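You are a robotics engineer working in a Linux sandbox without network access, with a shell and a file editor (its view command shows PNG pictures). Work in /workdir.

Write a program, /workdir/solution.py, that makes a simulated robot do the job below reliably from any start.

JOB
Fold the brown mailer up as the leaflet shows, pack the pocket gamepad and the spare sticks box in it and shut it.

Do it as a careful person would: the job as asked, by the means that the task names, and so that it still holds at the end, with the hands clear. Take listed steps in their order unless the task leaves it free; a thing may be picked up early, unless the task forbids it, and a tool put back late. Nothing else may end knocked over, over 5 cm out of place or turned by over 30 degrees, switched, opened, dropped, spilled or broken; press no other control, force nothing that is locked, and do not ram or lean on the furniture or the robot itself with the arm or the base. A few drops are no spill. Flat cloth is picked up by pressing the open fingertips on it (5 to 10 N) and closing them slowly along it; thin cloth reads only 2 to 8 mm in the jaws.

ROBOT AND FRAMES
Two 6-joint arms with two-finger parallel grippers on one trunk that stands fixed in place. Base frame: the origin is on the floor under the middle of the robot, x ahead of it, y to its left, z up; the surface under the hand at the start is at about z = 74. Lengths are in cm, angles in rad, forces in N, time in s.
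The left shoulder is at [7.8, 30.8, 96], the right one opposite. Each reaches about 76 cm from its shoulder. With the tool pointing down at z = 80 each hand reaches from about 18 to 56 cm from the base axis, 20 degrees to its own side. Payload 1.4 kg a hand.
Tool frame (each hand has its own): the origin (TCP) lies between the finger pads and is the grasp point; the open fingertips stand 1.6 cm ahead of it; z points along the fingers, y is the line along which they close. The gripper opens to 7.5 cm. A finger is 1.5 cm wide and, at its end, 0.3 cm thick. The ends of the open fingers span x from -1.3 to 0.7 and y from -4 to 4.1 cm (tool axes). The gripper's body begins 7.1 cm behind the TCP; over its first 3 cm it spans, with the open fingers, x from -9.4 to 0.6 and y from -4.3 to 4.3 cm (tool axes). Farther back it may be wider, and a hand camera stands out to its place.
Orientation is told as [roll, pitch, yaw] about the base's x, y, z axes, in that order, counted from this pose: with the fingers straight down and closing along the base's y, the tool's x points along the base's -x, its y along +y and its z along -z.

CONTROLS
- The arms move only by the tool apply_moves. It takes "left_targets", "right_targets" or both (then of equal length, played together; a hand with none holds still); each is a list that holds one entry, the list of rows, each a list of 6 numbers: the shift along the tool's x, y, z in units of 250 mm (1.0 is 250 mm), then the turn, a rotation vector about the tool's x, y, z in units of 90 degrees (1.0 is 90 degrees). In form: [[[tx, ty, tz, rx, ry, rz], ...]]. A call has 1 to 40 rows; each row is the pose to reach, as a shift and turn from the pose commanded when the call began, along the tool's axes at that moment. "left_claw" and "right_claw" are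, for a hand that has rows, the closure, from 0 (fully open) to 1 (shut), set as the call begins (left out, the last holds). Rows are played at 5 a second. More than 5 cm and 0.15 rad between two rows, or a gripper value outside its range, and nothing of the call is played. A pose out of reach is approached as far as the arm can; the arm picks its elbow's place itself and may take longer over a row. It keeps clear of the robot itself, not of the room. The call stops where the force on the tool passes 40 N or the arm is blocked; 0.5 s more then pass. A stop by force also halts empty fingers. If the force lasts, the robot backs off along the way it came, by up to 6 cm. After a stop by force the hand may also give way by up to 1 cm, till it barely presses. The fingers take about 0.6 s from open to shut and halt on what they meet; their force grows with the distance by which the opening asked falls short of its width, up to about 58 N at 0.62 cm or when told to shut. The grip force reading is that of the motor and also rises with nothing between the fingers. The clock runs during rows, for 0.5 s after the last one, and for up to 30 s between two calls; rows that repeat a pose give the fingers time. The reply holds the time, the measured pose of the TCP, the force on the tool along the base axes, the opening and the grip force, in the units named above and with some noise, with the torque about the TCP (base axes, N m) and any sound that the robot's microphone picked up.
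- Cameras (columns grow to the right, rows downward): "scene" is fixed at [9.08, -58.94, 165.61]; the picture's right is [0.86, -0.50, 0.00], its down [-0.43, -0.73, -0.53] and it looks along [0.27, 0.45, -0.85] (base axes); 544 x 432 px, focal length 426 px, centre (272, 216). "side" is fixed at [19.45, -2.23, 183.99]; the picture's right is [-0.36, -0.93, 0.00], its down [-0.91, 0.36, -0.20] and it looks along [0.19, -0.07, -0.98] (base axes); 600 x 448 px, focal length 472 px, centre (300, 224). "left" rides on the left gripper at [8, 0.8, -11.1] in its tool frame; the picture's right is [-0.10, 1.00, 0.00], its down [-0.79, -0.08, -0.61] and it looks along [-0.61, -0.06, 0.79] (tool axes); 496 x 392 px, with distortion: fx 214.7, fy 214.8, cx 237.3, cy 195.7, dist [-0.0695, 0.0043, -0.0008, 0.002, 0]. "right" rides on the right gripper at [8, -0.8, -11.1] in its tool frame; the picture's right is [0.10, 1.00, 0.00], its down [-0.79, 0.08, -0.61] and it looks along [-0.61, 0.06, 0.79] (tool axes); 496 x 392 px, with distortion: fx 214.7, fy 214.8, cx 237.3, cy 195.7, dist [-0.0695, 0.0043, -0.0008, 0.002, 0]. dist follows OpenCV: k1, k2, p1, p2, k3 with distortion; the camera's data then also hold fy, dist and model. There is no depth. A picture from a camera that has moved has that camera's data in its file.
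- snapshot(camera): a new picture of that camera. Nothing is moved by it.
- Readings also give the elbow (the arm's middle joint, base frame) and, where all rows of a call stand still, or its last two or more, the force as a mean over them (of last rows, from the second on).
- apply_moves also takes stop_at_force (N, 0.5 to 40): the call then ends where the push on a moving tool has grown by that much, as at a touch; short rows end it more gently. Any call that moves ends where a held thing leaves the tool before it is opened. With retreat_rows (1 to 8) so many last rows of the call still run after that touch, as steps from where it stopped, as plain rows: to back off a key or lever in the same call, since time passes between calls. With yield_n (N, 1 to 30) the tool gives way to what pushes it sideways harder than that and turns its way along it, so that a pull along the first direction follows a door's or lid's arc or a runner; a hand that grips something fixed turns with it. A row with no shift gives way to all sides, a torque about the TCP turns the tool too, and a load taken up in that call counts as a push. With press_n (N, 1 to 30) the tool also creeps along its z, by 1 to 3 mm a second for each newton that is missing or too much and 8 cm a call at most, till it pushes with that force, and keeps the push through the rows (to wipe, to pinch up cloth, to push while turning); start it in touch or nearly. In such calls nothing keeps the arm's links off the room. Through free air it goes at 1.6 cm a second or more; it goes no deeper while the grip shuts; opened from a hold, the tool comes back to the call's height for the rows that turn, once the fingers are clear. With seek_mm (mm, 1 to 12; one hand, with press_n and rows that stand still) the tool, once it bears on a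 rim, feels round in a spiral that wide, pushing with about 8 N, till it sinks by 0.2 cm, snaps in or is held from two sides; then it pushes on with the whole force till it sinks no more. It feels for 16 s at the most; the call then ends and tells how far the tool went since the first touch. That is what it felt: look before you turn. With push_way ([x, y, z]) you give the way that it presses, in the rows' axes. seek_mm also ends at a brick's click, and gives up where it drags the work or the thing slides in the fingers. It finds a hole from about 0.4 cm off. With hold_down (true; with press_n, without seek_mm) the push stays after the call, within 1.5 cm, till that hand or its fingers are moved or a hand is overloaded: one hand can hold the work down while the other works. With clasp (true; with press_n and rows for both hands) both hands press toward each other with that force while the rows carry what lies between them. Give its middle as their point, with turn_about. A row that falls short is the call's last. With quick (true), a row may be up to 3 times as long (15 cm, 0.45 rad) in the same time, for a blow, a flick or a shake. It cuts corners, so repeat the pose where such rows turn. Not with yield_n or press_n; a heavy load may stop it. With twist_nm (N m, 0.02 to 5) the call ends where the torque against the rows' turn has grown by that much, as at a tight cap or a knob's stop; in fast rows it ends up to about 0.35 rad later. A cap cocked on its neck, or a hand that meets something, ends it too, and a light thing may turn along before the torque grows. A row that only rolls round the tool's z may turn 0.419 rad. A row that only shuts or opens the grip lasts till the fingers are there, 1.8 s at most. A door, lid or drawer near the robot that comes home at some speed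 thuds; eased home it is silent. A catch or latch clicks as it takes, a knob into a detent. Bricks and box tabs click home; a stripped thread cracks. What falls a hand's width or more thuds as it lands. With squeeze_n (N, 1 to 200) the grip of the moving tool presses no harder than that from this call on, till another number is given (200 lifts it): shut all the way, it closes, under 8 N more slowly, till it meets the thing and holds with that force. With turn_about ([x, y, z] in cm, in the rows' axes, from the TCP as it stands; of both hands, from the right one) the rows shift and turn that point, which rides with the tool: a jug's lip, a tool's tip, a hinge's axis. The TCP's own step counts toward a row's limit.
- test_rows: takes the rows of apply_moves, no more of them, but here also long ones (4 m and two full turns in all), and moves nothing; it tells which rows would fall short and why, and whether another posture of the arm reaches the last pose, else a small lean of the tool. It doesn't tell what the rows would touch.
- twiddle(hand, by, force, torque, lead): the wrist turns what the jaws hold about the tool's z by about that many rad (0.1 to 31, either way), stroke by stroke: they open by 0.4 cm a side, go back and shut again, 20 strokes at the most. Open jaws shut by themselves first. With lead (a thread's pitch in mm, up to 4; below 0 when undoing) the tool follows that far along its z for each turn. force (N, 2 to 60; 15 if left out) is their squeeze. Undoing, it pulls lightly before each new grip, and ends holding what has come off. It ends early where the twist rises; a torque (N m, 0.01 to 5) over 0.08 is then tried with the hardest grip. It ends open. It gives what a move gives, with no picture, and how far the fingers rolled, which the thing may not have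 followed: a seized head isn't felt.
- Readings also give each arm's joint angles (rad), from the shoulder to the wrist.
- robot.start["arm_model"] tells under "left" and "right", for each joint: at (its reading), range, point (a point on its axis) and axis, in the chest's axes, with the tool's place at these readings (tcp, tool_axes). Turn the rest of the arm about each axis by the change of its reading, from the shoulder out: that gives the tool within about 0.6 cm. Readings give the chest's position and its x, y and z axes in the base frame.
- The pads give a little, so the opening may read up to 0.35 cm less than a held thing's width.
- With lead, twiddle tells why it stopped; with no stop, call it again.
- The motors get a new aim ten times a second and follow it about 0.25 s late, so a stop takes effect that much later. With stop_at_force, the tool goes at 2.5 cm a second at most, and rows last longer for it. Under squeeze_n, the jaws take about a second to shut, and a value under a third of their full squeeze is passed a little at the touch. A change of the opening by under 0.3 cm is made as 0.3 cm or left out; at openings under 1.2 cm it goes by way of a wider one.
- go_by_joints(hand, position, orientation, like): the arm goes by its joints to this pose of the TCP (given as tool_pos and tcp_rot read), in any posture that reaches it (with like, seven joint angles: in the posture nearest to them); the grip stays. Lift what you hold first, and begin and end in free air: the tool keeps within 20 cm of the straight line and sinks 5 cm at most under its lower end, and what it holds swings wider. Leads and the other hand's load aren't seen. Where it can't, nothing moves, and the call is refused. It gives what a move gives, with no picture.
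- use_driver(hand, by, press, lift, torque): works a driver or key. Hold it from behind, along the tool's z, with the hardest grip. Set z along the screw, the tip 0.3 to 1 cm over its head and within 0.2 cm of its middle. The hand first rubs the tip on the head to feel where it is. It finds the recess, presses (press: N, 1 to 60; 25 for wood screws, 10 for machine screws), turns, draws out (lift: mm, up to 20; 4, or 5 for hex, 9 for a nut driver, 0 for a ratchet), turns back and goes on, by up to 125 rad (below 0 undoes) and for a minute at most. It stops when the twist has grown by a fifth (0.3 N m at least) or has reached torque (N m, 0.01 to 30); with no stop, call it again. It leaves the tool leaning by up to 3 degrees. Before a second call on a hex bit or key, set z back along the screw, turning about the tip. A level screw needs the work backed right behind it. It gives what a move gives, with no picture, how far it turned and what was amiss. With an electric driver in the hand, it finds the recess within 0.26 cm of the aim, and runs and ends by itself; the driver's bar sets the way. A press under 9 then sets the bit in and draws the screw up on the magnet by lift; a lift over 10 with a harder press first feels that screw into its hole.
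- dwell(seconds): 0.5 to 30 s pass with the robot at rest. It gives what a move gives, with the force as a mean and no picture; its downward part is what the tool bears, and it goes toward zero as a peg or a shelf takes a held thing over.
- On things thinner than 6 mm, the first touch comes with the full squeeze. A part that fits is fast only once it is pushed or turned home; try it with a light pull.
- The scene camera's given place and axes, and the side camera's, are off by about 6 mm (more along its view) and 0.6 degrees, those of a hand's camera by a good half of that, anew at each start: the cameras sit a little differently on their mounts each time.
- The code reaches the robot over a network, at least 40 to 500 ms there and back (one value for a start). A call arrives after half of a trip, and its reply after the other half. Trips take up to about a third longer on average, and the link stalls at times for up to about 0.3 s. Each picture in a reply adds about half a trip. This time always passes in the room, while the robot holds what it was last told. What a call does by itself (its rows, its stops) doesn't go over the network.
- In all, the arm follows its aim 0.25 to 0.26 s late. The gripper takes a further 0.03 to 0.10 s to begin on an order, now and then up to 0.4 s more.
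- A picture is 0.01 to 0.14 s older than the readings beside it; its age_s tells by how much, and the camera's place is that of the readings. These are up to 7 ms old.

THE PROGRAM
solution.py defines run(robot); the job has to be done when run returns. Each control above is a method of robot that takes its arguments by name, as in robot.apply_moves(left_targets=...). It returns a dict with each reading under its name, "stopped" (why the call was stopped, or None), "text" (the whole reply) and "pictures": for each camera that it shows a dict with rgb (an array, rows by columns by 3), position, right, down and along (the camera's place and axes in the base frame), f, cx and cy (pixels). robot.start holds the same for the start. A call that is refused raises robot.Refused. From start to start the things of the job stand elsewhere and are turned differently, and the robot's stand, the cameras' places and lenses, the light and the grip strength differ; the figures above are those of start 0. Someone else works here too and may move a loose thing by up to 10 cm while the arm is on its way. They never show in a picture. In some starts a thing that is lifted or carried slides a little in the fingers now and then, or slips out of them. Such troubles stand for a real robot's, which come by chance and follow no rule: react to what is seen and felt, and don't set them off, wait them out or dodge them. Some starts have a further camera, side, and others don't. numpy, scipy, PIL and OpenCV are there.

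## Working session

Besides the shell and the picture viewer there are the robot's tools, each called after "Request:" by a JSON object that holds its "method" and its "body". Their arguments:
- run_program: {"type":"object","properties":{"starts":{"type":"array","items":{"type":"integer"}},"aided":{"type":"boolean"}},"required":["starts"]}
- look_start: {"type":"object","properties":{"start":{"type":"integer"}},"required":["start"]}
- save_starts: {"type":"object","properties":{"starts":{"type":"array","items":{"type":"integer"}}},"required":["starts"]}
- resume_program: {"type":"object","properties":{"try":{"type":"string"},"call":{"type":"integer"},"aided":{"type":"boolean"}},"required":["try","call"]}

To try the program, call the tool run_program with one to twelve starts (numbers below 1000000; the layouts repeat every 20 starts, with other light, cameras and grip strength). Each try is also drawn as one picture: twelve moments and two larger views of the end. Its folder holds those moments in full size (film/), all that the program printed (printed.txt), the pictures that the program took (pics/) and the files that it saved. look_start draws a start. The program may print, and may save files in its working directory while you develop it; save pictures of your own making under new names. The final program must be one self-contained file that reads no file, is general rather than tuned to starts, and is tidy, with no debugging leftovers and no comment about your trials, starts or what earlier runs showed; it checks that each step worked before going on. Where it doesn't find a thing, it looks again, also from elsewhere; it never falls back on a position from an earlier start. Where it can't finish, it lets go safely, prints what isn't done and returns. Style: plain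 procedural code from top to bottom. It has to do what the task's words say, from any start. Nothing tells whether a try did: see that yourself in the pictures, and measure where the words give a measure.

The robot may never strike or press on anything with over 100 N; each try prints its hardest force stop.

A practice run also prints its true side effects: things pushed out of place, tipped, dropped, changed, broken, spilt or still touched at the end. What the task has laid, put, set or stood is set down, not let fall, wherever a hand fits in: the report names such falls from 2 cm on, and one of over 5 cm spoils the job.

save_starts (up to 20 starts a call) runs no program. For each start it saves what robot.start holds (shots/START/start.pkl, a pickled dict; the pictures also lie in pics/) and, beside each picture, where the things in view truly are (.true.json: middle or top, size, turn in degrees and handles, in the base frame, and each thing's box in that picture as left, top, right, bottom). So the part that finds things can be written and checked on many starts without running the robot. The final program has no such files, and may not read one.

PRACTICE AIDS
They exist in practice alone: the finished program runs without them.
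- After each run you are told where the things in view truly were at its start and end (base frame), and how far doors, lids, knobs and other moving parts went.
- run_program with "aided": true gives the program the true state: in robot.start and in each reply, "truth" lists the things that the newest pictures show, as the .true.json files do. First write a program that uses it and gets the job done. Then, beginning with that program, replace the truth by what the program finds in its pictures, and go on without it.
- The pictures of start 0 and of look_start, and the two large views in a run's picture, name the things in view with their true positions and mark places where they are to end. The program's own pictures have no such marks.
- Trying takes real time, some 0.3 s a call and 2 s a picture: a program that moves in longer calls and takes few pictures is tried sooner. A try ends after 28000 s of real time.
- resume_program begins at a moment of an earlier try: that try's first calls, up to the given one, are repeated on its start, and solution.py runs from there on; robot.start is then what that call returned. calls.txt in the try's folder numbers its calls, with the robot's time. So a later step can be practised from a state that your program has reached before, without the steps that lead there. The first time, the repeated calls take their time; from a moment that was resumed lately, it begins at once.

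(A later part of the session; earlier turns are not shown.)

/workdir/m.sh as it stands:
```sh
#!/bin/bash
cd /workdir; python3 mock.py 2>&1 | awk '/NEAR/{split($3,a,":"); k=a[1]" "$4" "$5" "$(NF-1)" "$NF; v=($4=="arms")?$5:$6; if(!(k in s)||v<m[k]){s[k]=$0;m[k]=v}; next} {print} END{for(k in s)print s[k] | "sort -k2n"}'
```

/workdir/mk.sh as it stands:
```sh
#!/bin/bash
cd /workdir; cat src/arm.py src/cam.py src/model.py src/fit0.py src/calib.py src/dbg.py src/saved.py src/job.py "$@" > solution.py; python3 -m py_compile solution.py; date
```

```bash
cd /workdir && cat src/job.py && cat src/e21.py
```

```text
def other(hand):
    return HANDS[hand == "left"]


def shifted(w, dz=0.0, push=None, step=None):
    """The same waypoint higher up, or with another push or pace."""
    w = w + np.r_[0, 0, dz, np.zeros(8)]
    w[6:9] = w[6:9] if push is None else push
    w[9] = w[9] if step is None else step
    return w


def beside(hand, like=None):
    """The place high beside the mailer where a hand waits and turns, with the hand turned as in the waypoint like."""
    w = spot((-2, 23, 14), 0, (-8, 15), step=4, side=SIDE[hand])
    if like is not None:
        w[3:6] = like[3], *(0.5 * (like[4:6] + w[4:6]))
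    return w


def travel(goals, claws={}):
    """Take free hands to waypoints. A hand that has far to turn does so beside the mailer."""
    paths = {}
    for h, w in goals.items():
        now = S["goal"][h]
        paths[h] = [beside(h, now), beside(h), beside(h, w), w] if abs(now[3] - w[3]) > 35 else [w]
        paths[h] = [shifted(p, 0, 0, 4) for p in paths[h]]
    move(paths, claws)


def press_on(spots, claws={}, height=5.0):
    """Come down on the card from above and then push as the waypoints say."""
    move({h: [shifted(w, height, 0), shifted(w, 0.9, 0)] for h, w in spots.items()}, claws)
    for h in spots:
        trim(h)
    move({h: [shifted(w, -0.45, 0, 0.35), w] for h, w in spots.items()})


def settled(hand):
    """The hand's goal, moved to where its fingers stand, so that they drag nothing along as the push ends."""
    return S["goal"][hand] + np.r_[0.8 * off_goal(hand)[:2], np.zeros(9)]


def lift_off(hands, height=5.0, claws={}):
    move({h: [shifted(settled(h), 0, 0), shifted(settled(h), height, 0, 2.5)] for h in hands}, claws)
    for h in hands:
        S["trim"][h] = np.zeros(3)


def fingertips(hand):
    """Both fingertips in the mailer's frame."""
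    T = inv(flat_pose(*S["box"])) @ where(hand)
    return carry(T, [TIP + [0, s * opening(hand) / 2, 0] for s in (1, -1)])


def let_go(hand, back=5.0, width=7.5):
    """Stop pushing, open the fingers and draw them back along their length."""
    w = settled(hand)
    if np.any(w[6:9]):
        move({hand: [shifted(w, 0, (0, 0, -2))]}, {hand: claw(opening(hand) + 0.35)})
    move({hand: [shifted(w, 0, 0)] * 2}, {hand: claw(width)}, squeeze_n=200)
    move({hand: [backed(w, back)]})
    S["trim"][hand] = np.zeros(3)


def crack(hand, edge, out, top, pitch=0.0):
    """Stand one finger on the card and catch a flap's edge with the other, then tip the hand, and the flap with it. edge is
    a place on the flap's edge and out the way out of the card there, along x or y."""
    out = np.array(out, float)
    foot = edge + (0.4 - 7.45) * out
    low = 0.5 * abs(dirs(pitch)[1])

    def astride(tilt, width=7.45, inward=0.0, share=1.0):
        c, s = dirs(tilt)
        part = (1 - share) * width
        R = expm(np.radians(tilt) * np.r_[-out[1], out[0], 0]) @ attitude(-90 * abs(out[0]), (pitch, 0))
        yaw, lean = turn_and_lean(R)
        return spot((*(foot + part * c * out), 0.22 + low - part * s), yaw, lean, (*(-inward * out), -21),
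                    finger=out.sum() * (part - width / 2), side=SIDE[hand])

    def tips():
        return sorted(fingertips(hand) * [1, SIDE[hand], 1], key=lambda p: p[:2] @ out)

    tilt = 1.6
    press_on({hand: astride(tilt, share=0.85)}, {hand: 0}); say("down", hand)
    for _ in range(3):
        inner, outer = tips()
        high = outer[2] - inner[2] + 0.26
        if abs(high) < 0.06:
            break
        tilt += 10 * high
        move({hand: [astride(tilt, share=0.85)]}); say("level %.1f" % tilt, hand)
    move({hand: [astride(tilt, 7.1, 1.5, 0.85)]}, {hand: 1}, rest=3, squeeze_n=8); say("squeeze", hand)
    width = opening(hand)
    if width > 6.2:
        foot = foot + out * (((tips()[0] - S["trim"][hand] * [1, SIDE[hand], 1])[:2] - foot) @ out)
        angles = np.r_[-1:3, 3.5, 5, 7, 9:top + 1:3]
        move({hand: [astride(tilt + 1.5, width, 2, 0.7)] * 2 + [astride(tilt, width, 6, 0.9)] + [astride(-a, width, 6) for a in angles]},
             {hand: 1}, squeeze_n=10); say("top", hand)
    return opening(hand) > 5.6


def backed(w, distance):
    """The same waypoint, drawn back along the fingers."""
    w = shifted(w, 0, 0, 2.5)
    w[:3] -= distance * tool(w)[:3, 2]
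    return w


def on_lid(hand, lift=0.0, force=0.0, x=5.5):
    return spot((x, 7.8 + lift, 11.5 + 1.5 * lift), -90, (-1, 55 + 5 * lift), (0, 0, -force), 1.0, side=SIDE[hand])


def behind_flap(angle, length, depth, along=0.0, torque=0.0):
    """For a fingertip that pushes a flap up from behind, depth below its edge: its way out from the crease and its height,
    and the same two parts of its push. along is the push toward the crease that keeps the edge on the finger."""
    c, s = dirs(angle)
    if angle <= 90:
        out, up = length * c + 0.45, length * s + 0.15 - depth
    else:
        out, up = (length - depth) * c + 0.35 * s, (length - depth) * s + 0.15 - 0.15 * c
    across = torque / (length - depth * (angle > 70))
    return out, max(up, 0.35), -along * c - across * s, -along * s + across * c


def behind_wing(hand, angle, along=0.0, torque=0.0, clear=0.0, step=2.5):
    out, up, push_out, push_up = behind_flap(angle, 16.4, 1.9, along, torque)
    far = np.clip(S["box"][0] + out - 42, 0, 12) * np.clip((angle - 15) / 25, 0, 1)
    return spot((5.66 + out + clear, 9.75, up), np.interp(angle, [10, 100, 170], [80, 65, 50]),
                (np.interp(angle, [10, 100], [3, 8]) - 1.6 * far, 3), (push_out, 0, push_up), step, side=SIDE[hand])


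def sweep_lid(hand, start, top, hold):
    at = lambda *a, **k: behind_wing(hand, *a, **k)
    move({hand: [shifted(at(start, clear=1.3), 7), shifted(at(start, clear=1.3), 2.5)]}, {hand: 1})
    trim(hand); say("over", hand)
    move({hand: [at(start, clear=1.3, step=1.0), at(start, step=0.6)]}); say("down", hand)
    along = lambda a: np.interp(a, [20, 45, 60, 90], [3.5, 2.2, 1.5, 0])
    move({hand: [at(start, along(start)), at(start + 5, along(start), 20, step=0.6), at(start + 12, along(start + 12), 20, step=1.2)]}); say("begun", hand)
    for part in np.array_split(np.linspace(start + 12, top, int((top - start) / 9))[1:], 3):
        move({hand: [at(a, along(a), 20) for a in part]}); say("%d" % part[-1], hand)
    S["reply"] = S["robot"].dwell(seconds=hold); say("held", hand)
    rest = 0.6 * top - 12
    move({hand: [at(a, 0, 20 * (a - rest) / (top - rest)) for a in np.linspace(top, rest, 8)[1:]] + [at(rest, clear=1.0), shifted(at(rest, clear=1.0), 5)]}); say("free", hand)
    S["trim"][hand] = np.zeros(3)


def raise_lid(hand):
    holder = other(hand)
    press_on({holder: spot((-1, 8.8, 0.3), -94, (-6, 40), (0, 0, -14), side=SIDE[holder])}, {holder: 1})
    sweep_lid(hand, 9, 100, 1)
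    S["angles"]["back"] = 43
    lift_off([holder])


def crease_back(hand):
    holder = other(hand)
    hold = spot((0, 18, 0.3), -90, (0, 38), (0, 0, -18), side=SIDE[holder])
    travel({holder: shifted(hold, 9), hand: spot((2, 20, 17), 70, side=SIDE[hand])}, {holder: 1, hand: 1})
    press_on({holder: hold})
    sweep_lid(hand, 42, 147, 10)
    S["angles"]["back"] = 86
    lift_off([holder])


def crease_front(hand):
    def at(angle, along=0.0, torque=0.0, clear=0.0, step=2.0):
        out, up, push_out, push_up = behind_flap(angle, 6.3, 1.8, along, torque)
        return spot((-5.66 - out - clear - 0.2, 3, up), 80, (0, 10), (-push_out, 0, push_up), step, side=SIDE[hand])

    holder = other(hand)
    hold = spot((2.5, 5, 0.3), -90, (-3, 38), (0, 0, -18), side=SIDE[holder])
    travel({holder: spot((0, 16, 10), -90, (0, 30), side=SIDE[holder]), hand: spot((-5, 16, 12), 75, side=SIDE[hand])}, {holder: 1, hand: 1})
    press_on({holder: hold})
    move({hand: [shifted(at(13, clear=1.0), 6), shifted(at(13, clear=1.0), 1.5)]}, {hand: 1})
    trim(hand)
    move({hand: [at(13, clear=1.0, step=0.7), at(13, step=0.5)]}); say("down", hand)
    move({hand: [at(13, 4.5), at(22, 4.5, 6, step=0.5), at(35, 4, 13, step=0.7), at(50, 2.5, 19, step=0.8)]}); say("50", hand)
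    move({hand: [at(a, 0, 19, step=1.2) for a in (70, 90, 110, 125)] + [at(142, 0, 24, step=1.2)]}); say("142", hand)
    move({hand: [at(150, 0, 46, step=1.2)]}, rest=15); say("held", hand)
    move({hand: [at(145, 0, 22), at(125, 0, 11), at(105, 0, 4), at(88), at(80, clear=1.0), shifted(at(80, clear=1.0), 6)]}); say("free", hand)
    S["trim"][hand] = np.zeros(3)
    S["angles"]["front"] = 85
    lift_off([holder], 9)
    move({holder: [spot((0, 16, 10), -90, (0, 30), side=SIDE[holder])], hand: [spot((-5, 17, 13), 72, side=SIDE[hand])]})


def fold_ear(hand, end):
    def at(angle, torque=0.0, clear=0.0, step=2.0):
        c, s = dirs(angle)
        off = clear + np.interp(angle, [0, 30], [1.0 + 0.3 * end, 0.65])
        lean = [np.interp(angle, [0, 90, 150], v) for v in (([-8, -18, -33], [32, 34, 33]) if end > 0 else ([-8, 0, 5], [25, 25, 24]))]
        return spot((end * (5.95 - 4.1 * s + off * c), 9.5 + 4.1 * c + off * s, 2.4), 72, lean,
                    np.array([-end * c, -s, 0]) * torque / 4.5, step, side=SIDE[hand])

    start = at(-8 + 8 * end, clear=1.2)
    outside = start + spot((0, 4, 2), frame=(0, 0, S["box"][2]), side=SIDE[hand]) * np.r_[1, 1, 0, np.zeros(8)] + np.r_[0, 0, 3, np.zeros(8)]
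    travel({hand: outside}, {hand: 1})
    move({hand: [start]})
    trim(hand)
    move({hand: [at(0), at(20, 4), at(40, 4.5), at(60, 4.5), at(80, 4.5)]}); say("80", hand)
    move({hand: [at(100, 4.5), at(118, 4.5), at(135, 4.5), at(152, 5)]}, rest=15); say("150", hand)
    move({hand: [at(135, 3.5), at(115, 2), at(95, 0.5), at(80, clear=0.5), at(75, clear=2.0)]}); say("free", hand)
    S["trim"][hand] = np.zeros(3)
    S["angles"][("back" if end > 0 else "front") + hand[0].upper()] = 87
    move({hand: [spot((-2, 19, 7), 72, (-5, 25), side=SIDE[hand])]})


def slide(target, force=7.0):
    """Press a finger on each side of the mailer and draw it to (x, y, yaw)."""
    def on(hand, frame, push=(0, 0, 0), step=1.5):
        w = spot((0, 12.5, 0.3), step=step, side=SIDE[hand], frame=frame)
        w[3:9] = np.r_[-60 * SIDE[hand], 0, 8 * SIDE[hand], push]
        return w

    press_on({h: on(h, S["box"], (0, 0, -force)) for h in HANDS}, {h: 1 for h in HANDS})
    first = np.array([carry(where(h), TIP)[:2] for h in HANDS])
    start = S["box"]
    for _ in range(3):
        now = S["box"]
        paths = {h: [] for h in HANDS}
        for h in HANDS:
            for t in (0, 0.25, 0.5, 0.75, 1):
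                way = on(h, now + (t + 0.1) * (target - now))[:2] - on(h, now + t * (target - now))[:2]
                paths[h].append(on(h, now + t * (target - now), np.r_[0.42 * force * way / max(np.linalg.norm(way), 0.05), -force]))
        move(paths, rest=1)
        tips = np.array([carry(where(h), TIP)[:2] for h in HANDS])
        turn = np.degrees(np.angle(complex(*(tips[0] - tips[1])) / complex(*(first[0] - first[1]))))
        S["box"] = start + np.r_[tips.mean(0) - first.mean(0), turn]; tell("slid " + fm(S["box"]))
        if np.all(np.abs(S["box"] - target) < [0.6, 1.0, 2.0]):
            break
    move({h: [on(h, S["box"], (0, 0, -force))] for h in HANDS})
    lift_off(HANDS)


def grip_lid(hand):
    """Take the upright lid by its edge: that keeps the mailer in place and its back wall upright."""
    travel({hand: backed(on_lid(hand, x=7), 10), other(hand): beside(other(hand), S["goal"][other(hand)])}, {hand: 0})
    trim(hand)
    move({hand: [shifted(on_lid(hand, x=7), step=2.5)]})
    move({hand: [on_lid(hand, x=6.0)]}, {hand: claw(2.5)})
    move({hand: [on_lid(hand)]}, {hand: 1}, rest=3, squeeze_n=200); say("gripped", hand)
    move({hand: [on_lid(hand, force=5)]}); say("held", hand)
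    S["angles"]["back"] = 90


def right_front(hand):
    """Tip the front wall inward, so that it comes to rest as upright as it can."""
    at = lambda x, z, push=0, step=2.5: spot((x, 8, z), 0, (-15, 10), (push, 0, 0), step, side=SIDE[hand])
    travel({hand: at(-10.5, 10)}, {hand: 1})
    move({hand: [at(-10.5, 4.5), at(-6.6, 4.5, 1.5, 1.0)]}, rest=2); say("front in", hand)
    move({hand: [at(-10, 4.5), at(-10, 10), beside(hand)]})


def at_side(hand, y, z, lean, push=(0, 0), step=1.5, width=0.0):
    """A waypoint for the inner finger of a hand that works on its side wall."""
    return spot((-3.0, y, z), 0, (np.interp(y, [13, 18], [-16, -8]), lean), (0, *push), step, -width / 2, SIDE[hand])


def raise_side(hand):
    """The hand on the lid tips the mailer, so that this one gets under the side flap, raises it and bends it over."""
    at = lambda *a, **k: at_side(hand, *a, **k)

    def raising(angle, width=0.0):
        c, s = dirs(angle)
        r = np.interp(angle, [0, 35, 90], [11.6, 10.0, 9.6])
        return at(9.82 + r * c, 0.3 + r * s, np.interp(angle, [10, 70], [48, 25]), (-0.8 * s, 0.8 * c), width=width)

    holder = other(hand)
    travel({hand: at(25, 8, 40)}, {hand: 1})
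    move({hand: [at(25, 4, 48, step=2.5), at(25, 2, 48)], holder: [on_lid(holder), on_lid(holder, 1)]}); tell("tipped")
    trim(hand)
    move({hand: [at(24.5, 1.2, 48), at(21.6, 1.2, 48), raising(12)]}); say("under", hand)
    move({holder: [on_lid(holder), on_lid(holder, 0, 9)], hand: [raising(16), raising(22)]})
    move({hand: [raising(a) for a in (35, 50, 62, 72)]}); say("72", hand)
    move({hand: [raising(74, 2.6)]}, {hand: claw(2.6)})
    move({hand: [raising(76, 5.2)]}, {hand: claw(5.2)}); say("open", hand)
    trim(hand, (1, 0, 1)); true_box()
    move({hand: [raising(85, 5.2), at(8.7, 9.6, 25, (-2.4, -1), 1.2, 5.2), at(7.0, 8.9, 25, (-1.7, -2), 1.0, 5.2), at(6.0, 7.5, 25, (-0.5, -3), 1.0, 5.2)]}); say("80", hand)


def gather_side(hand):
    """Catch a side flap that has sprung open again."""
    at = lambda *a, **k: at_side(hand, *a, **k, width=5.2)
    travel({hand: at(11.5, 11, 25)}, {hand: claw(5.2)})
    trim(hand)
    move({hand: [at(11.2, 7.2, 25), at(8.5, 7.4, 25, (-1, -1), 1.0), at(6.0, 7.0, 25, (-2, -2), 1.0)]}); say("gathered", hand)


def latch_side(hand):
    """Roll the inner wall down, pinch it over the ears and draw it down till its tabs click into the floor. The inner finger
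    pushes close to the ridge, since the tabs only reach the slots if the ridge's outer crease is bent right over."""
    at = lambda *a, **k: at_side(hand, *a, **k)
    S["clicks"] = 0
    move({hand: [at(6.9, 6.9, 25, (0, -3), 0.6, 3.9)]}, {hand: claw(3.9)}); say("3.9", hand)
    move({hand: [at(7.8, 6.7, 25, (0, -4), 0.6, 2.7)]}, {hand: claw(2.7)}); say("95", hand)
    move({hand: [at(7.7, 5.5, 22, (0, -6), 0.4, 2.7), at(7.6, 4.3, 12, (0, -4), 0.6, 2.7), at(7.6, 2.8, 0, (0, -2), 0.6, 2.7)]}); say("156", hand)
    move({hand: [at(9.45, 2.8, 0)]}, {hand: 1}, rest=4, squeeze_n=200); say("pinch", hand)
    for squeeze, push in ((8, 8), (8, 12), (12, 16)):
        move({hand: [at(9.45, 2.8, 0, (0, -push))]}, {hand: 1}, rest=2, squeeze_n=squeeze); say("drag", hand)
        if S["clicks"] or tip_at(hand)[2] < 1.2:
            break
    k = hand[0].upper()
    S["angles"].update({"outer" + k: 90, "top" + k: 90, "inner" + k: 90})
    let_go(hand, 7, 3.0); say("free", hand)


def on_ridge(hand, z=6.6, force=0.0, step=1.0):
    return spot((-3.0, 9.35, z), 0, (-16, 0), (0, 0, -force), step, side=SIDE[hand])


def press_ridge(hand):
    """Press a side wall's top down level."""
    move({hand: [on_ridge(hand, 8.5, step=2.5)]}, {hand: 1}, rest=1)
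    trim(hand)
    move({hand: [on_ridge(hand, 7.3), on_ridge(hand, step=0.4), on_ridge(hand, force=7), on_ridge(hand, force=13)]}, rest=1); say("pressed", hand)
    move({hand: [on_ridge(hand), on_ridge(hand, 9), beside(hand)]})
    S["trim"][hand] = np.zeros(3)


def pick(hand, place, width, along=0.0):
    """Take a thing that lies at (x, y, yaw) by its long sides. Tells whether it is in the hand."""
    yaw = SIDE[hand] * ((SIDE[hand] * place[2] + 115) % 180 - 115)
    at = lambda z, step=2.5: spot((along, 0, z), step=step, frame=(place[0], place[1], yaw))
    travel({hand: at(12)}, {hand: 0})
    move({hand: [at(3.5)]})
    trim(hand)
    move({hand: [at(1.5, 1.0), at(0.45, 0.5)]}); say("around", hand)
    move({hand: [at(0.45)] * 4}, {hand: 1}, squeeze_n=15); say("taken", hand)
    move({hand: [at(3, 1.0), at(12)]}, again=0); say("lifted", hand)
    S["trim"][hand] = np.zeros(3)
    return abs(opening(hand) - width) < 0.5


def put_in(hand, x, y, lean, width):
    """Set the held thing on the mailer's floor, lengthwise along the back wall."""
    low = 0.75 + width / 2 * abs(dirs(lean)[1])
    at = lambda z, push=0, step=2.5: spot((x + (z - low) * np.tan(np.radians(lean)) * (z < 9), y, z), -90, (lean, 0), (0, 0, -push), step, side=SIDE[hand])
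    above = spot((-1, y, 11), -90, (0, 0), side=SIDE[hand])
    move({hand: [spot((-3, 20, 12), -90, side=SIDE[hand]), above]}, again=0); say("above", hand)
    trim(hand)
    move({hand: [at(7.5), at(2.5), at(low, 0, 0.6), at(low, 2)]}, again=0); say("down", hand)
    move({hand: [at(low)] * 2}, {hand: claw(width + 0.6)}, squeeze_n=200); say("opened", hand)
    move({hand: [at(3.5, 0, 1.0), at(7.5), above]}); say("out", hand)


def push_back(hand, y):
    """Push the gamepad up to the back wall."""
    at = lambda x, z, lean, step=2.5: spot((x, y, z), -90, (lean, 0), step=step, side=SIDE[hand])
    move({hand: [at(-2.2, 8, 9)]}, {hand: 1}, rest=1)
    move({hand: [at(-3.2, 3, 9), at(-3.3, 1.0, 9, 1.0), at(-1.5, 1.0, 0, 0.8), at(0.2, 1.0, -4, 0.6)]}); say("pushed", hand)
    move({hand: [at(-0.6, 1.2, -4), at(-1, 10, 0), beside(hand, at(0, 0, 0))]})
    S["trim"][hand] = np.zeros(3)


def fold_tuck(hand, top=130):
    def at(angle, torque=0.0, clear=0.0, step=1.5):
        c, s = dirs(angle)
        return spot((5.66 - 4 * s + (0.7 + clear) * c, 2, 17.44 + 4 * c + (0.2 + clear) * s), 0, (-4, 12), np.array([-c, 0, -s]) * torque / 4, step, side=SIDE[hand])

    travel({hand: spot((4, 14, 27), 0, (-4, 12), side=SIDE[hand])}, {hand: 1})
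    move({hand: [shifted(at(0, clear=1.5), 5, step=3), at(0, clear=1.5)]})
    trim(hand)
    move({hand: [at(0), at(25, 8), at(50, 13), at(75, 14), at(100, 14), at(top, 15)]}, rest=5); say("tuck", hand)
    move({hand: [at(100, 7), at(75, 1), at(60, clear=1.5), spot((1, 14, 24), 0, (-4, 12), side=SIDE[hand])]}); say("free", hand)
    S["trim"][hand] = np.zeros(3)
    S["angles"]["tuck"] = 0.56 * top


def fold_wing(hand, top=148):
    def at(angle, torque=0.0, clear=0.0, step=1.5):
        c, s = dirs(angle)
        return spot((5.66 - 4.1 * s + (0.6 + clear) * c, 8.67 + 4.1 * c + (0.6 + clear) * s, 12.7), 72, (np.interp(angle, [0, 150], [5, -15]), 45),
                    np.array([-c, -s, 0]) * torque / 4.1, step, side=SIDE[hand])

    travel({hand: spot((7.5, 19, 16), 72, (0, 35), side=SIDE[hand])}, {hand: 1})
    move({hand: [at(0, clear=1.3, step=2.5)]})
    trim(hand)
    move({hand: [at(0), at(20, 5), at(40, 8), at(60, 8), at(80, 8)]}); say("80", hand)
    move({hand: [at(100, 8), at(118, 8), at(135, 8), at(top, 9)]}, rest=5); say("wing", hand)
    move({hand: [at(125, 5), at(105, 2), at(85), at(75, clear=2), spot((0, 19, 15), 72, (-5, 30), side=SIDE[hand])]}); say("free", hand)
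    S["trim"][hand] = np.zeros(3)
    S["angles"]["wing" + hand[0].upper()] = 0.56 * top


def hold_ridge(hand):
    hold = spot((-2.0, 9.6, 6.6), 0, (-18, 35), (0, 0, -15), side=SIDE[hand])
    travel({hand: shifted(hold, 4, 0) + spot((0, 4, 0), frame=(0, 0, S["box"][2]), side=SIDE[hand]) * np.r_[1, 1, np.zeros(9)]}, {hand: 1})
    press_on({hand: hold}, height=2.0)


def shut_lid(hand):
    """One finger tips the lid from behind, while the other keeps the tuck in."""
    def at(angle, r, lean, width=4.8, torque=0.0, clear=0.0, step=1.2):
        c, s = dirs(angle)
        return spot((5.66 - r * s + (0.2 + clear) * c, 1, 6.44 + r * c + (0.2 + clear) * s), -90, (lean, 0), np.array([-c, 0, -s]) * torque / r, step, width / 2, SIDE[hand])

    start = at(0, 9.7, 15, clear=0.5)
    travel({hand: spot((0, 16, 25), -90, (5, 0), side=SIDE[hand])}, {hand: claw(4.8)})
    move({hand: [shifted(start, 7, step=3)]})
    trim(hand); say("over", hand)
    move({hand: [start]}); say("astride", hand)
    for angle, r, lean in ((15, 8.4, 15), (30, 6.7, 12), (45, 6, 3), (55, 6, -4), (66, 6, -12)):
        S["angles"].update(lid=angle, tuck=112)
        move({hand: [at(angle, r, lean, torque=min(angle / 3, 14))]}); say("%d" % angle, hand)
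    mark("66")
    move({hand: [at(68, 6, -5, 7.4, 15)]}, {hand: claw(7.4)}); say("opened", hand)
    S["angles"].update(lid=90, tuck=90)
    move({hand: [at(78, 6.3, 10, 7.4, 22), at(90, 7, 12, 7.4, 40)]}, rest=5); say("shut", hand)
    move({hand: [at(90, 7, 12, 7.4, 70)]}, rest=15); say("held", hand)
    move({hand: [at(90, 7, 12, 7.4), shifted(at(90, 7, 12, 7.4), 6, step=2.5)]}); say("free", hand)
    S["trim"][hand] = np.zeros(3)


THINGS = {"pocket gamepad": (46.7, 22.2, -157), "spare sticks box": (45.4, -32, -119)}


def look(tag):
    r = snap("scene"); S["reply"] = S["robot"].dwell(seconds=0.5); tell(tag); true_box()
    for t in r["truth"]:
        if t["name"] in THINGS:
            THINGS[t["name"]] = (*t["centre"][:2], t["yaw"])
            print("   ", t["name"], fm(carry(inv(flat_pose(*S["box"])), t["centre"])), t["yaw"] - S["box"][2], t["tilt"])


def run(robot):
    restore(robot)
    print([k for k in robot.start if k[:4] not in ("left", "righ")])
    S["angles"].update(outerL=50, topL=54, innerL=62)
    let_go("left", 10); true_box()
    grip_lid("right"); true_box()
    gather_side("left")
    latch_side("left"); true_box()
    press_ridge("left")
    let_go("right", 10)
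    travel({h: beside(h) for h in HANDS})
    look("sides"); mark("sides")
    if ang("outerL") < 70:
        return
    print(pick("left", THINGS["pocket gamepad"], 5.0)); true_box()
    put_in("left", 0.4, 2.2, 0, 5.0)
    push_back("left", 2.2)
    look("gamepad"); mark("gamepad")
    print(pick("right", THINGS["spare sticks box"], 4.5, -1.2)); true_box()
    put_in("right", -2.2, 5.5, 13, 4.5)
    travel({"right": beside("right", S["goal"]["right"])})
    look("packed"); mark("packed")
    grip_lid("left"); true_box()
    fold_tuck("right")
    fold_wing("right")
    let_go("left", 10)
    look("wingR"); mark("wingR")
    hold_ridge("right"); true_box()
    fold_wing("left")
    look("wingL"); mark("wingL")
    shut_lid("left")
    lift_off(["right"])
    travel({h: beside(h, S["goal"][h]) for h in HANDS})
    look("end")
```

```bash
cd /workdir && cat src/cam.py src/model.py src/fit0.py src/calib.py src/dbg.py; cat mock.py; cat st.py; wc src/saved.py
```

```text
def cam_pose(pic):
    u, _, vt = np.linalg.svd(np.array([pic["right"], pic["down"], pic["along"]]).T)
    return pose(pic["position"], u @ vt)


def project(pic, pts):
    """Pixels of points given in the camera's own frame."""
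    z = np.maximum(pts[..., 2], 0.5)
    x, y = pts[..., 0] / z, pts[..., 1] / z
    if "dist" in pic:
        k1, k2, p1, p2, k3 = pic["dist"]
        r2 = np.minimum(x * x + y * y, 4.0)
        g = 1 + r2 * (k1 + r2 * (k2 + r2 * k3))
        x, y = x * g + 2 * p1 * x * y + p2 * (r2 + 2 * x * x), y * g + p1 * (r2 + 2 * y * y) + 2 * p2 * x * y
    return np.stack([pic["f"] * x + pic["cx"], pic.get("fy", pic["f"]) * y + pic["cy"]], -1)


def rays(pic, uv):
    K = np.array([[pic["f"], 0, pic["cx"]], [0, pic.get("fy", pic["f"]), pic["cy"]], [0, 0, 1]])
    xy = cv2.undistortPoints(np.asarray(uv, float).reshape(-1, 1, 2), K, np.array(pic.get("dist", np.zeros(5)), float))
    return np.c_[xy[:, 0], np.ones(len(xy))]


# The mailer's own frame: origin under the middle of its floor, x toward the lid, y to the left, z up.
CARD = 0.3


def make_panels():
    """name: (parent, a point on the crease, the way out from the crease, outline in the flat blank)."""
    P = {"floor": (None, (0, 0), (1, 0), [(-5.66, -9.82), (5.66, -9.82), (5.66, 9.82), (-5.66, 9.82)])}
    for n, e in (("front", -1), ("back", 1)):
        P[n] = ("floor", (5.66 * e, 0), (e, 0), [(5.66 * e, -9.5), (11.95 * e, -9.5), (11.95 * e, 9.5), (5.66 * e, 9.5)])
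    P["lid"] = ("back", (11.95, 0), (1, 0), [(11.95, -8.67), (22.95, -8.67), (22.95, 8.67), (11.95, 8.67)])
    half = [(22.95, 8.2), (26.5, 8.2), (27.55, 7.92), (28.32, 7.15), (28.6, 6.1)]
    P["tuck"] = ("lid", (22.95, 0), (1, 0), half + [(x, -y) for x, y in half[::-1]])
    for n, s in (("L", 1), ("R", -1)):
        for wall, e in (("front", -1), ("back", 1)):
            ear = [(6.0, 9.5), (6.0, 14.3), (6.4, 14.7), (10.1, 14.7), (11.5, 12.3), (11.7, 9.5)]
            P[wall + n] = (wall, (0, 9.5 * s), (0, s), [(x * e, y * s) for x, y in ear])
        for kind, parent, y0, y1, x0, x1 in (("outer", "floor", 9.82, 16.13, 5.8, 5.8), ("top", "outer" + n, 16.13, 16.8, 5.4, 5.35),
                                             ("inner", "top" + n, 16.8, 22.9, 5.35, 5.05)):
            P[kind + n] = (parent, (0, y0 * s), (0, s), [(-x0, y0 * s), (-x1, y1 * s), (x1, y1 * s), (x0, y0 * s)])
        wing = [(12.25, 8.67), (12.45, 9.6), (12.9, 10.6), (14.3, 12.25), (16.9, 14.1), (20.3, 14.1), (22.2, 8.67)]
        P["wing" + n] = ("lid", (0, 8.67 * s), (0, s), [(x, y * s) for x, y in wing])
    return P


PANELS = make_panels()
CREASES = [n for n in PANELS if n != "floor"]


def frames(angles):
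    """Where each panel of the flat blank goes with the creases at these angles (degrees)."""
    F = {"floor": np.eye(4)}
    for n in CREASES:
        parent, at, out, _ = PANELS[n]
        R = expm(np.array([out[1], -out[0], 0.0]) * np.radians(angles.get(n, 0.0)))
        p = np.array([at[0], at[1], CARD / 2])
        F[n] = F[parent] @ pose(p - R @ p, R)
    return F


def make_edges(gap=0.6):
    """Points along the cut edges: panel, place in the flat blank, and the way out of the card."""
    rows = []
    for k, (n, (_, _, _, outline)) in enumerate(PANELS.items()):
        pts = np.array(outline, float)
        lines = [(a, b, pts.mean(0), 1) for a, b in zip(pts[:-1], pts[1:])]
        if n == "floor":
            lines = [(np.array([1.9 * e, y * s]), np.array([4.05 * e, y * s]), np.array([3 * e, 9.17 * s]), -1)
                     for e in (1, -1) for s in (1, -1) for y in (8.93,)]
        elif n in ("back", "lid") or n[:3] == "top":
            lines = []
        elif n == "front":
            arc = [np.array([-11.95 + 1.1 * np.cos(a), 1.1 * np.sin(a)]) for a in np.radians([-75, -37, 0, 37, 75])]
            lines = [(np.array([-11.95, 1.3 * s]), np.array([-11.95, 9.4 * s]), pts.mean(0), 1) for s in (1, -1)]
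            lines += [(a, b, np.array([-11.95, 0]), -1) for a, b in zip(arc[:-1], arc[1:])]
        elif n[:5] == "outer":
            lines = [lines[0], lines[2]]
        elif n[:5] == "inner":
            y = pts[1, 1]
            lines = [lines[0], lines[2]] + [(np.array([a, y]), np.array([b, y]), pts.mean(0), 1) for a, b in ((-5, -4.2), (-1.7, 1.7), (4.2, 5))]
        for a, b, middle, sign in lines:
            count = max(1, int(round(np.linalg.norm(b - a) / gap)))
            out = np.array([b[1] - a[1], a[0] - b[0]]) / np.linalg.norm(b - a)
            out *= sign * np.sign(out @ (a - middle))
            rows += [[k, *(a + (b - a) * (i + 0.5) / count), *out] for i in range(count)]
    return np.array(rows)


EDGES = make_edges()


def sample(img, uv):
    uv = uv.astype(np.float32) - np.float32(0.5)
    return cv2.remap(img, uv[..., 0], uv[..., 1], cv2.INTER_LINEAR, borderMode=cv2.BORDER_REPLICATE)


def flat_fit(pic, CB, reaches=(25, 18, 12, 8, 5, 3, 2, 2)):
    im = cv2.GaussianBlur(pic["rgb"].astype(np.float32), (0, 0), 0.7)
    red = im[..., 0]
    warm = np.clip((np.log((red + 8) / (im[..., 2] + 8)) - 0.15) / 0.25, 0, 1) * np.clip((red - 45) / 30, 0, 1)
    blue = np.clip((np.log((im[..., 2] + 8) / (red + 8)) - 0.1) / 0.2, 0, 1)
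    H, W = red.shape
    P = np.c_[EDGES[:, 1:3], np.full(len(EDGES), CARD)]
    N = np.c_[EDGES[:, 3:5], np.zeros(len(EDGES))]
    Tg = np.cross(N, [0, 0, 1])
    for reach in reaches:
        Q = carry(CB, P)
        uv = project(pic, Q)
        t = project(pic, carry(CB, P + 0.1 * Tg)) - uv
        n = np.c_[t[:, 1], -t[:, 0]] / (np.linalg.norm(t, axis=1)[:, None] + 1e-9)
        n *= np.sign(np.sum(n * (project(pic, carry(CB, P + 0.1 * N)) - uv), 1))[:, None]
        d = np.arange(-reach - 4, reach + 4.01, 0.5)
        line = uv[:, None] + d[None, :, None] * n[:, None]
        r, w, b = sample(red, line), sample(warm, line), sample(blue, line)
        g = (r[:, 7:-9] - r[:, 9:-7]) / (r[:, 4:-12] + 20) * w[:, 3:-13]
        if reach > 4:
            g = g * np.maximum(b[:, 16:], b[:, 12:-4])
        d = d[8:-8]
        k = np.argmax(g * np.exp(-0.5 * (d / reach) ** 2), 1)
        i = np.arange(len(k))
        k1 = np.clip(k, 1, len(d) - 2)
        den = g[i, k1 - 1] - 2 * g[i, k1] + g[i, k1 + 1]
        off = d[k1] + 0.25 * np.clip((g[i, k1 - 1] - g[i, k1 + 1]) / np.minimum(den, -1e-6), -2, 2)
        ok = (g[i, k] > 0.06) & (uv[:, 0] > 3) & (uv[:, 0] < W - 3) & (uv[:, 1] > 3) & (uv[:, 1] < H - 3) & (Q[:, 2] > 3)
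        J = np.stack([np.sum((project(pic, Q + 1e-3 * dq) - uv) * n, 1) / 1e-3 for dq in
                      [np.eye(3)[j] for j in range(3)] + [np.cross(np.eye(3)[j], Q) for j in range(3)]], 1)
        x = np.zeros(6)
        for _ in range(6):
            e = off - J @ x
            wt = ok / (1 + (e / max(0.5, reach / 4)) ** 2)
            A = J.T @ (wt[:, None] * J) + np.diag([1, 1, 1, 100, 100, 100]) * reach ** 2 / 4
            x = np.linalg.solve(A, J.T @ (wt * off))
        CB = pose(x[:3], expm(x[3:])) @ CB
    e = off - J @ x
    return CB, ok & (np.abs(e) < 1), e, uv


def tip_pixel(gray, guess):
    x0, y0 = int(guess[0]) - 16, int(guess[1]) - 16
    g = cv2.resize(gray[y0:y0 + 36, x0:x0 + 32].astype(np.float32), None, fx=6, fy=6, interpolation=cv2.INTER_CUBIC)
    dark, bright = np.percentile(g, 3), np.median(g[:24])
    _, labels, stats, _ = cv2.connectedComponentsWithStats((g < (dark + bright) / 2).astype(np.uint8))
    ys, xs = np.nonzero(labels == 1 + np.argmax(stats[1:, 4]))
    return np.array([x0 + (xs[ys <= ys.min() + 6].mean() + 0.5) / 6, y0 + ys.min() / 6])


def camera_mount(hand, views):
    """The camera's pose on the tool, from where the open fingertips show in its pictures."""
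    M = np.mean([inv(fk(hand, v["q"])[0]) @ cam_pose(v["pic"]) for v in views], 0)
    M[:3, :3] = square(M[:3, :3])
    gray = np.max([v["pic"]["rgb"].max(-1) for v in views], 0)
    A, b = np.zeros((3, 3)), np.zeros(3)
    for tip in ([0.58, 3.93, 1.6], [0.58, -3.93, 1.6]):
        d = M[:3, :3] @ rays(views[0]["pic"], tip_pixel(gray, project(views[0]["pic"], carry(inv(M), tip))))[0]
        across = np.eye(3) - np.outer(d, d) / (d @ d)
        A, b = A + across, b + across @ tip
    return pose(np.linalg.solve(A, b), M[:3, :3])


def calibrate(views, box):
    """Fit both arms' errors and the blank's place to what the hand cameras saw of the flat blank."""
    mounts = {h: camera_mount(h, views[h]) for h in HANDS}
    n = len(ERROR_MEAN)

    def misfit(z):
        out = []
        for k, h in enumerate(HANDS):
            p = ERROR_MEAN + ERROR_SPREAD * z[k * n:k * n + n]
            M = mounts[h] @ pose(p[27:30], expm(np.radians(p[24:27])))
            for v in views[h]:
                D = inv(true_pose(h, v["q"], v["lean"], p)) @ flat_pose(*(box + z[-3:])) @ inv(v["seen"]) @ inv(M)
                out.append(np.r_[(carry(D, TIP) - TIP) / 0.06, np.degrees(rotvec(D[:3, :3])) / 0.13])
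        return np.concatenate(out)

    z = np.zeros(2 * n + 3)
    prior = np.diag(np.r_[np.ones(2 * n), [0.01] * 3])
    for _ in range(3):
        e = misfit(z)
        J = np.stack([(misfit(z + 0.01 * d) - e) / 0.01 for d in np.eye(len(z))], 1)
        z = z - np.linalg.solve(J.T @ J + prior, J.T @ e + prior @ z)
    S["mount"] = {}
    for k, h in enumerate(HANDS):
        p = S["errors"][h] = ERROR_MEAN + ERROR_SPREAD * z[k * n:k * n + n]
        S["mount"][h] = mounts[h] @ pose(p[27:30], expm(np.radians(p[24:27])))
        start_from_here(h)
    S["box"] = box + z[-3:]
    return misfit(z).reshape(-1, 6)


import pickle, base64, zlib
np.set_printoptions(precision=2, suppress=True, linewidth=200)
LOG = []
SHORT = {"front wall": "front", "back wall": "back", "lid": "lid", "tuck flap": "tuck"}
for _n, _k in (("left", "L"), ("right", "R")):
    SHORT.update({_n + " " + a: b + _k for a, b in {"front ear": "front", "back ear": "back", "outer wall": "outer", "wall top": "top", "inner wall": "inner", "lid wing": "wing"}.items()})


def truth_of(r):
    ang, box = {}, None
    for t in r.get("truth") or []:
        if t["name"] == "brown mailer":
            box = np.r_[t["centre"], t["yaw"] + 90, t["tilt"]]
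        elif t["name"][13:] in SHORT and "now" in t:
            ang[SHORT[t["name"][13:]]] = t["now"]
    return box, ang


def tell(tag="", hands=HANDS):
    r = S["reply"]
    box, ang = truth_of(r)
    print("%s t=%.0f" % (tag, r["time_s"]), fm(box[[0, 1, 3, 4]]) if box is not None else "", " ".join("%s=%.0f" % kv for kv in sorted(ang.items()) if abs(kv[1]) > 1.9),
          "|", *["%s%s off%s F%s%s" % (h[0], fm(tip_at(h)), fm(off_goal(h)), fm(r[h + "_contact_force"], 0), " w%.2f g%.0f" % (r[h + "_opening"], r[h + "_grip_force"]) if r[h + "_opening"] > 0.1 else "") for h in hands], *[l for l in r["text"].split("\n") if "sound" in l or "click" in l or "heard" in l])


def state():
    return {k: v for k, v in S.items() if k not in ("robot", "reply")}


def snap(cam, tag=""):
    r = S["robot"].snapshot(camera=cam)
    LOG.append(dict(tag=tag, cam=cam, pic=r["pictures"][cam], truth=r.get("truth"), last={k: v for k, v in S["reply"].items() if k not in ("pictures", "truth")}, S=state()))
    pickle.dump(LOG[-1], open("snap%03d.pkl" % (len(LOG) - 1), "wb"))
    return r


def mark(name):
    r = S["reply"] = S["robot"].dwell(seconds=0.5)
    pickle.dump(dict(state(), opening={h: opening(h) for h in HANDS}, _t=r["time_s"], _n=S["robot"]._n - 1), open("state_%s.pkl" % name, "wb"))
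    print("MARK", name, "call", S["robot"]._n - 1, "t", r["time_s"])


def restore(robot):
    S.update(pickle.loads(zlib.decompress(base64.b64decode(SAVED))))
    S.update(robot=robot, reply=robot.start)
    S.setdefault("trim", {h: np.zeros(3) for h in HANDS})
    if "time_s" not in robot.start:
        S["reply"] = robot.dwell(seconds=0.5)
    if np.shape(S["box"]) == (4, 4):
        B = S["box"]
        S["box"] = np.array([B[0, 3], B[1, 3], np.degrees(np.arctan2(B[1, 0], B[0, 0]))])
        for h in HANDS:
            keep = {k: S[k][h] for k in ("told", "aim", "way")}
            start_from_here(h)
            for k in keep:
                S[k][h] = keep[k]


def ang(name):
    return truth_of(S["reply"])[1].get(name, 75.0)


def fm(v, n=1):
    return "(" + ",".join("%.*f" % (n, x) for x in v) + ")"


def say(tag, h):
    T = inv(flat_pose(*S["box"])) @ where(h); w = opening(h)
    tell(tag + (" f+" + fm(carry(T, TIP + [0, w / 2, 0]), 2) + " f-" + fm(carry(T, TIP - [0, w / 2, 0]), 2) if w > 0.5 else ""), [h])


def true_box():
    b = truth_of(S["reply"])[0]
    S["box"] = np.array([b[0], b[1], b[3]])
import sys; sys.path.insert(0,'/workdir'); import plan
import os,pickle,numpy as np,io,contextlib,inspect
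import solution as P
from solution import *
os.makedirs('/tmp/mk',exist_ok=True); os.chdir('/tmp/mk')
ideal={h:[] for h in HANDS}
_jf=P.joints_for
def jf(h,T,q0=None):
    q,m=_jf(h,T,q0)
    if sys._getframe(1).f_code.co_name in('move','jump'): ideal[h].append(true_pose(h,q)), ideal[h].append(q)
    return q,m
P.joints_for=jf
_tf=lambda h,q:true_pose(h,q)
class Mock:
    class Refused(Exception): pass
    def __init__(s):
        s.r0=pickle.load(open('/workdir/shots/12/start.pkl','rb')); s._n=1; s.t=0
        if hasattr(P,'SAVED'): S.update(pickle.loads(zlib.decompress(base64.b64decode(SAVED))))
        s.q={h:S['told'][h].copy() for h in HANDS}; s.open={h:7.5 if S.get('opening') is None else S['opening'][h] for h in HANDS}; s.trace=[]; s.real=[]
        s.now={h:_jf(h,tool(S['goal'][h]),S['aim'][h])[0] for h in HANDS}
        s.start=s.reply()
    def box(s): return S['box']
    def extra(s):
        st=[f for f in inspect.stack(0) if f.filename.endswith('solution.py') and f.function not in ('send','move','<listcomp>')]
        return dict(box=np.array(s.box()),angles=dict(S.get('angles',{})),who='<'.join('%s:%d'%(f.function,f.lineno) for f in st[:2]),pushing={h:np.linalg.norm(S['goal'][h][6:9])>0 or s.was[h] for h in HANDS})
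    def reply(s):
        s.was={h:np.linalg.norm(S['goal'][h][6:9])>0 for h in HANDS}
        r=dict(s.r0); r.update(time_s=s.t,text='',truth=[dict(name='brown mailer',centre=[*s.box()[:2],74],yaw=s.box()[2]-90,tilt=0)]); s._n+=1; s.t+=0.3
        for h in HANDS: r[h+'_joint angles']=np.insert(s.now[h],2,0); r[h+'_opening']=s.open[h]
        return r
    def flush(s,ex):
        n=max(len(v) for v in ideal.values())//2
        for i in range(n):
            for h in HANDS:
                if 2*i<len(ideal[h]): s.now[h]=ideal[h][2*i+1]
            s.real.append((s._n,dict(s.now),dict(s.open),ex))
        for h in HANDS: ideal[h].clear()
    def apply_moves(s,**a):
        rows={}; ex=s.extra()
        for h in HANDS:
            if h+'_claw' in a: s.open[h]=7.5*(1-a[h+"_claw"]) if a.get("squeeze_n",200)>100 or a[h+"_claw"]<1 else getattr(P,"MOCK_W",7.0)
            if h+'_targets' in a:
                T0=fk(h,s.q[h])[0]; rows[h]=[]; q=s.q[h]
                for r in a[h+'_targets'][0]:
                    q,m=ik(h,T0@pose(np.array(r[:3])*25,expm(np.array(r[3:])*np.pi/2)),q); rows[h].append(q)
        for i in range(len(next(iter(rows.values())))):
            for h in rows: s.q[h]=rows[h][i]
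            s.t+=0.2; s.trace.append((s._n,dict(s.q),dict(s.open),ex))
        s.t+=0.5; s.flush(ex)
        return s.reply()
    def go_by_joints(s,hand,position,orientation,like):
        ex=s.extra(); s.q[hand]=np.array(like)[JOINTS]; s.t+=1.5; s.trace.append((s._n,dict(s.q),dict(s.open),ex)); s.flush(ex); return s.reply()
    def dwell(s,seconds): s.t+=seconds; return s.reply()
    def snapshot(s,camera): return s.reply()
m=Mock()
buf=io.StringIO()
try:
    with contextlib.redirect_stdout(buf): P.run(m)
except Exception:
    print(buf.getvalue()[-300:]); raise
print('mock ok: time %.0f calls %d'%(m.t,m._n))
import geo,lib0
lib0.S.update(S); cards={}; bad={}
def note(key,d,*w):
    if d<bad.get(key,(9,))[0]: bad[key]=(round(float(d),1),*map(str,w))
for n,q,op,ex in m.trace:
    n=(n,ex['who']); C={h:geo.cloud(h,q[h],op[h]) for h in HANDS}
    for h in HANDS:
        d,k=geo.trunk_gap(C[h])
        if d<1.4: note((n,h+' trunk'),d,k)
    d,a,b=geo.arm_gap(C['left'],C['right'])
    if d<2: note((n,'cmd arms'),d,a,b)
for n,q,op,ex in m.real:
    n=(n,ex['who']); T={h:true_pose(h,q[h]) for h in HANDS}; C={h:geo.cloud(h,q[h],op[h],T[h]) for h in HANDS}
    key=(tuple(ex['box']),tuple(sorted(ex['angles'].items())))
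    if key not in cards: lib0.S['box']=ex['box']; cards[key]=plan.card(ex['angles'])
    for h in HANDS:
        A=C[h]; z=carry(inv(T[h]),A[0])[:,2]; k=z<-1.2
        if ex['angles']:
            if ex['pushing'][h]: k=z<-4
            d,a,b=geo.arm_gap((A[0][k],A[1][k]),cards[key])
            if d<0.7: note((n,h+' card'),d,a,b)
        k=z<-3; i=np.argmin(A[0][k,2])
        if A[0][k,2][i]<75.3: note((n,h+' table'),A[0][k,2][i]-74,A[1][k][i])
    d,a,b=geo.arm_gap(C['left'],C['right'])
    if d<2: note((n,'arms'),d,a,b)
for k,v in sorted(bad.items()): print('  NEAR',*k[0],k[1],*v)
import sys,glob,pickle,zlib,base64
run=sys.argv[1].split('_')
d=glob.glob(f'/workdir/runs/{int(run[0]):03d}_*'+('start'+run[1] if len(run)>1 else ''))[0]
b=open(d+f'/state_{sys.argv[2]}.pkl','rb').read()
s=pickle.loads(b); print(d,'call',s['_n'],'t',s['_t'])
open('/workdir/src/saved.py','w').write('\n\nSAVED = "%s"\n'%base64.b64encode(zlib.compress(b)).decode())
   3    3 3013 src/saved.py
```

```bash
cd /workdir && ./mk.sh src/e21.py && ./m.sh; python3 t/lay.py
```

```text
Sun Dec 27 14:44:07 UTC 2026
)  | l(2.8,5.5,12.6) off(-0.1,0.0,-0.1) F(0,-1,-1)
free t=171 (36.2,-1.5,4.0,0.0)  | l(-0.1,18.8,14.9) off(-0.1,-0.2,-0.1) F(0,-1,-1)
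wingL t=172 (36.2,-1.5,4.0,0.0)  | l(-0.1,18.8,14.9) off(-0.1,-0.2,-0.1) F(0,-1,-1) r(-1.7,-9.3,7.0) off(0.3,0.4,0.4) F(1,0,1)
MARK wingL call 90 t 172.8999999999993

Traceback (most recent call last):
  File "/workdir/mock.py", line 58, in <module>
    with contextlib.redirect_stdout(buf): P.run(m)
                                          ~~~~~^^^
  File "/workdir/solution.py", line 1024, in run
    shut_lid("left")
    ~~~~~~~~^^^^^^^^
  File "/workdir/solution.py", line 968, in shut_lid
    move({hand: [shifted(start, 7, step=3)]})
    ~~~~^^^^^^^^^^^^^^^^^^^^^^^^^^^^^^^^^^^^^
  File "/workdir/solution.py", line 255, in move
    raise GiveUp("the %s hand can't reach %s" % (h, goal[:3].round()))
solution.GiveUp: the left hand can't reach [41.  2. 97.]
0 [34.0, -6.4] 12.0 pad ([46.7, 14.8], -161.0, array([17., 18.])) sticks ([49.3, -37.7], -107.0, array([  8., -34.]))
1 [38.1, -2.0] -25.0 pad ([49.6, 25.4], -104.0, array([-1., 30.])) sticks ([53.9, -32.0], -121.0, array([ 27., -21.]))
2 [27.3, 9.7] -13.0 pad ([41.6, 34.6], 82.0, array([ 8., 27.])) sticks ([40.7, -21.1], -69.0, array([ 20., -27.]))
3 [32.8, -2.6] -9.0 pad ([52.0, 27.9], 0.0, array([14., 33.])) sticks ([52.6, -31.2], -73.0, array([ 24., -25.]))
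4 [36.6, 8.2] -5.0 pad ([54.1, 38.7], 122.0, array([15., 32.])) sticks ([49.7, -18.0], -78.0, array([ 15., -25.]))
5 [34.6, -3.9] 9.0 pad ([52.9, 24.1], 139.0, array([22., 25.])) sticks ([51.3, -30.2], -90.0, array([ 12., -29.]))
6 [35.6, -0.5] -13.0 pad ([49.4, 23.7], -87.0, array([ 8., 27.])) sticks ([54.7, -34.4], -104.0, array([ 26., -29.]))
7 [24.5, 4.5] -7.0 pad ([39.0, 28.8], -94.0, array([11., 26.])) sticks ([42.5, -26.8], -122.0, array([ 22., -29.]))
8 [30.5, -8.3] 12.0 pad ([45.3, 20.2], 141.0, array([20., 25.])) sticks ([45.1, -37.2], -70.0, array([  8., -31.]))
9 [33.0, -2.5] 23.0 pad ([54.3, 24.2], 72.0, array([30., 16.])) sticks ([53.6, -34.3], -108.0, array([  7., -37.]))
10 [34.0, 16.7] 7.0 pad ([45.3, 39.8], -54.0, array([14., 22.])) sticks ([47.5, -12.3], -97.0, array([ 10., -30.]))
11 [29.2, -4.8] -27.0 pad ([46.8, 22.1], 4.0, array([ 3., 32.])) sticks ([45.8, -38.5], -86.0, array([ 30., -22.]))
12 [32.8, -0.5] 3.0 pad ([43.8, 21.8], -158.0, array([12., 22.])) sticks ([45.4, -32.0], -119.0, array([ 11., -32.]))
13 [40.9, 4.9] -4.0 pad ([54.0, 25.6], 118.0, array([12., 22.])) sticks ([54.8, -21.9], -82.0, array([ 16., -26.]))
14 [32.4, 6.5] -10.0 pad ([48.9, 26.4], -73.0, array([13., 22.])) sticks ([49.4, -21.7], -83.0, array([ 22., -25.]))
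15 [28.4, -1.4] 32.0 pad ([43.1, 25.2], -94.0, array([27., 15.])) sticks ([43.7, -27.6], -105.0, array([ -1., -30.]))
16 [42.1, 11.4] -19.0 pad ([57.1, 39.0], -34.0, array([ 5., 31.])) sticks ([58.4, -20.0], -87.0, array([ 26., -24.]))
17 [28.5, 13.4] 1.0 pad ([48.2, 31.8], 142.0, array([20., 18.])) sticks ([47.9, -12.1], -92.0, array([ 19., -26.]))
18 [28.4, 1.3] -35.0 pad ([43.6, 31.4], -162.0, array([-5., 33.])) sticks ([47.0, -27.1], -96.0, array([ 32., -13.]))
19 [33.3, 7.1] 6.0 pad ([50.5, 32.4], -11.0, array([20., 23.])) sticks ([51.0, -17.7], -86.0, array([ 15., -27.]))
```

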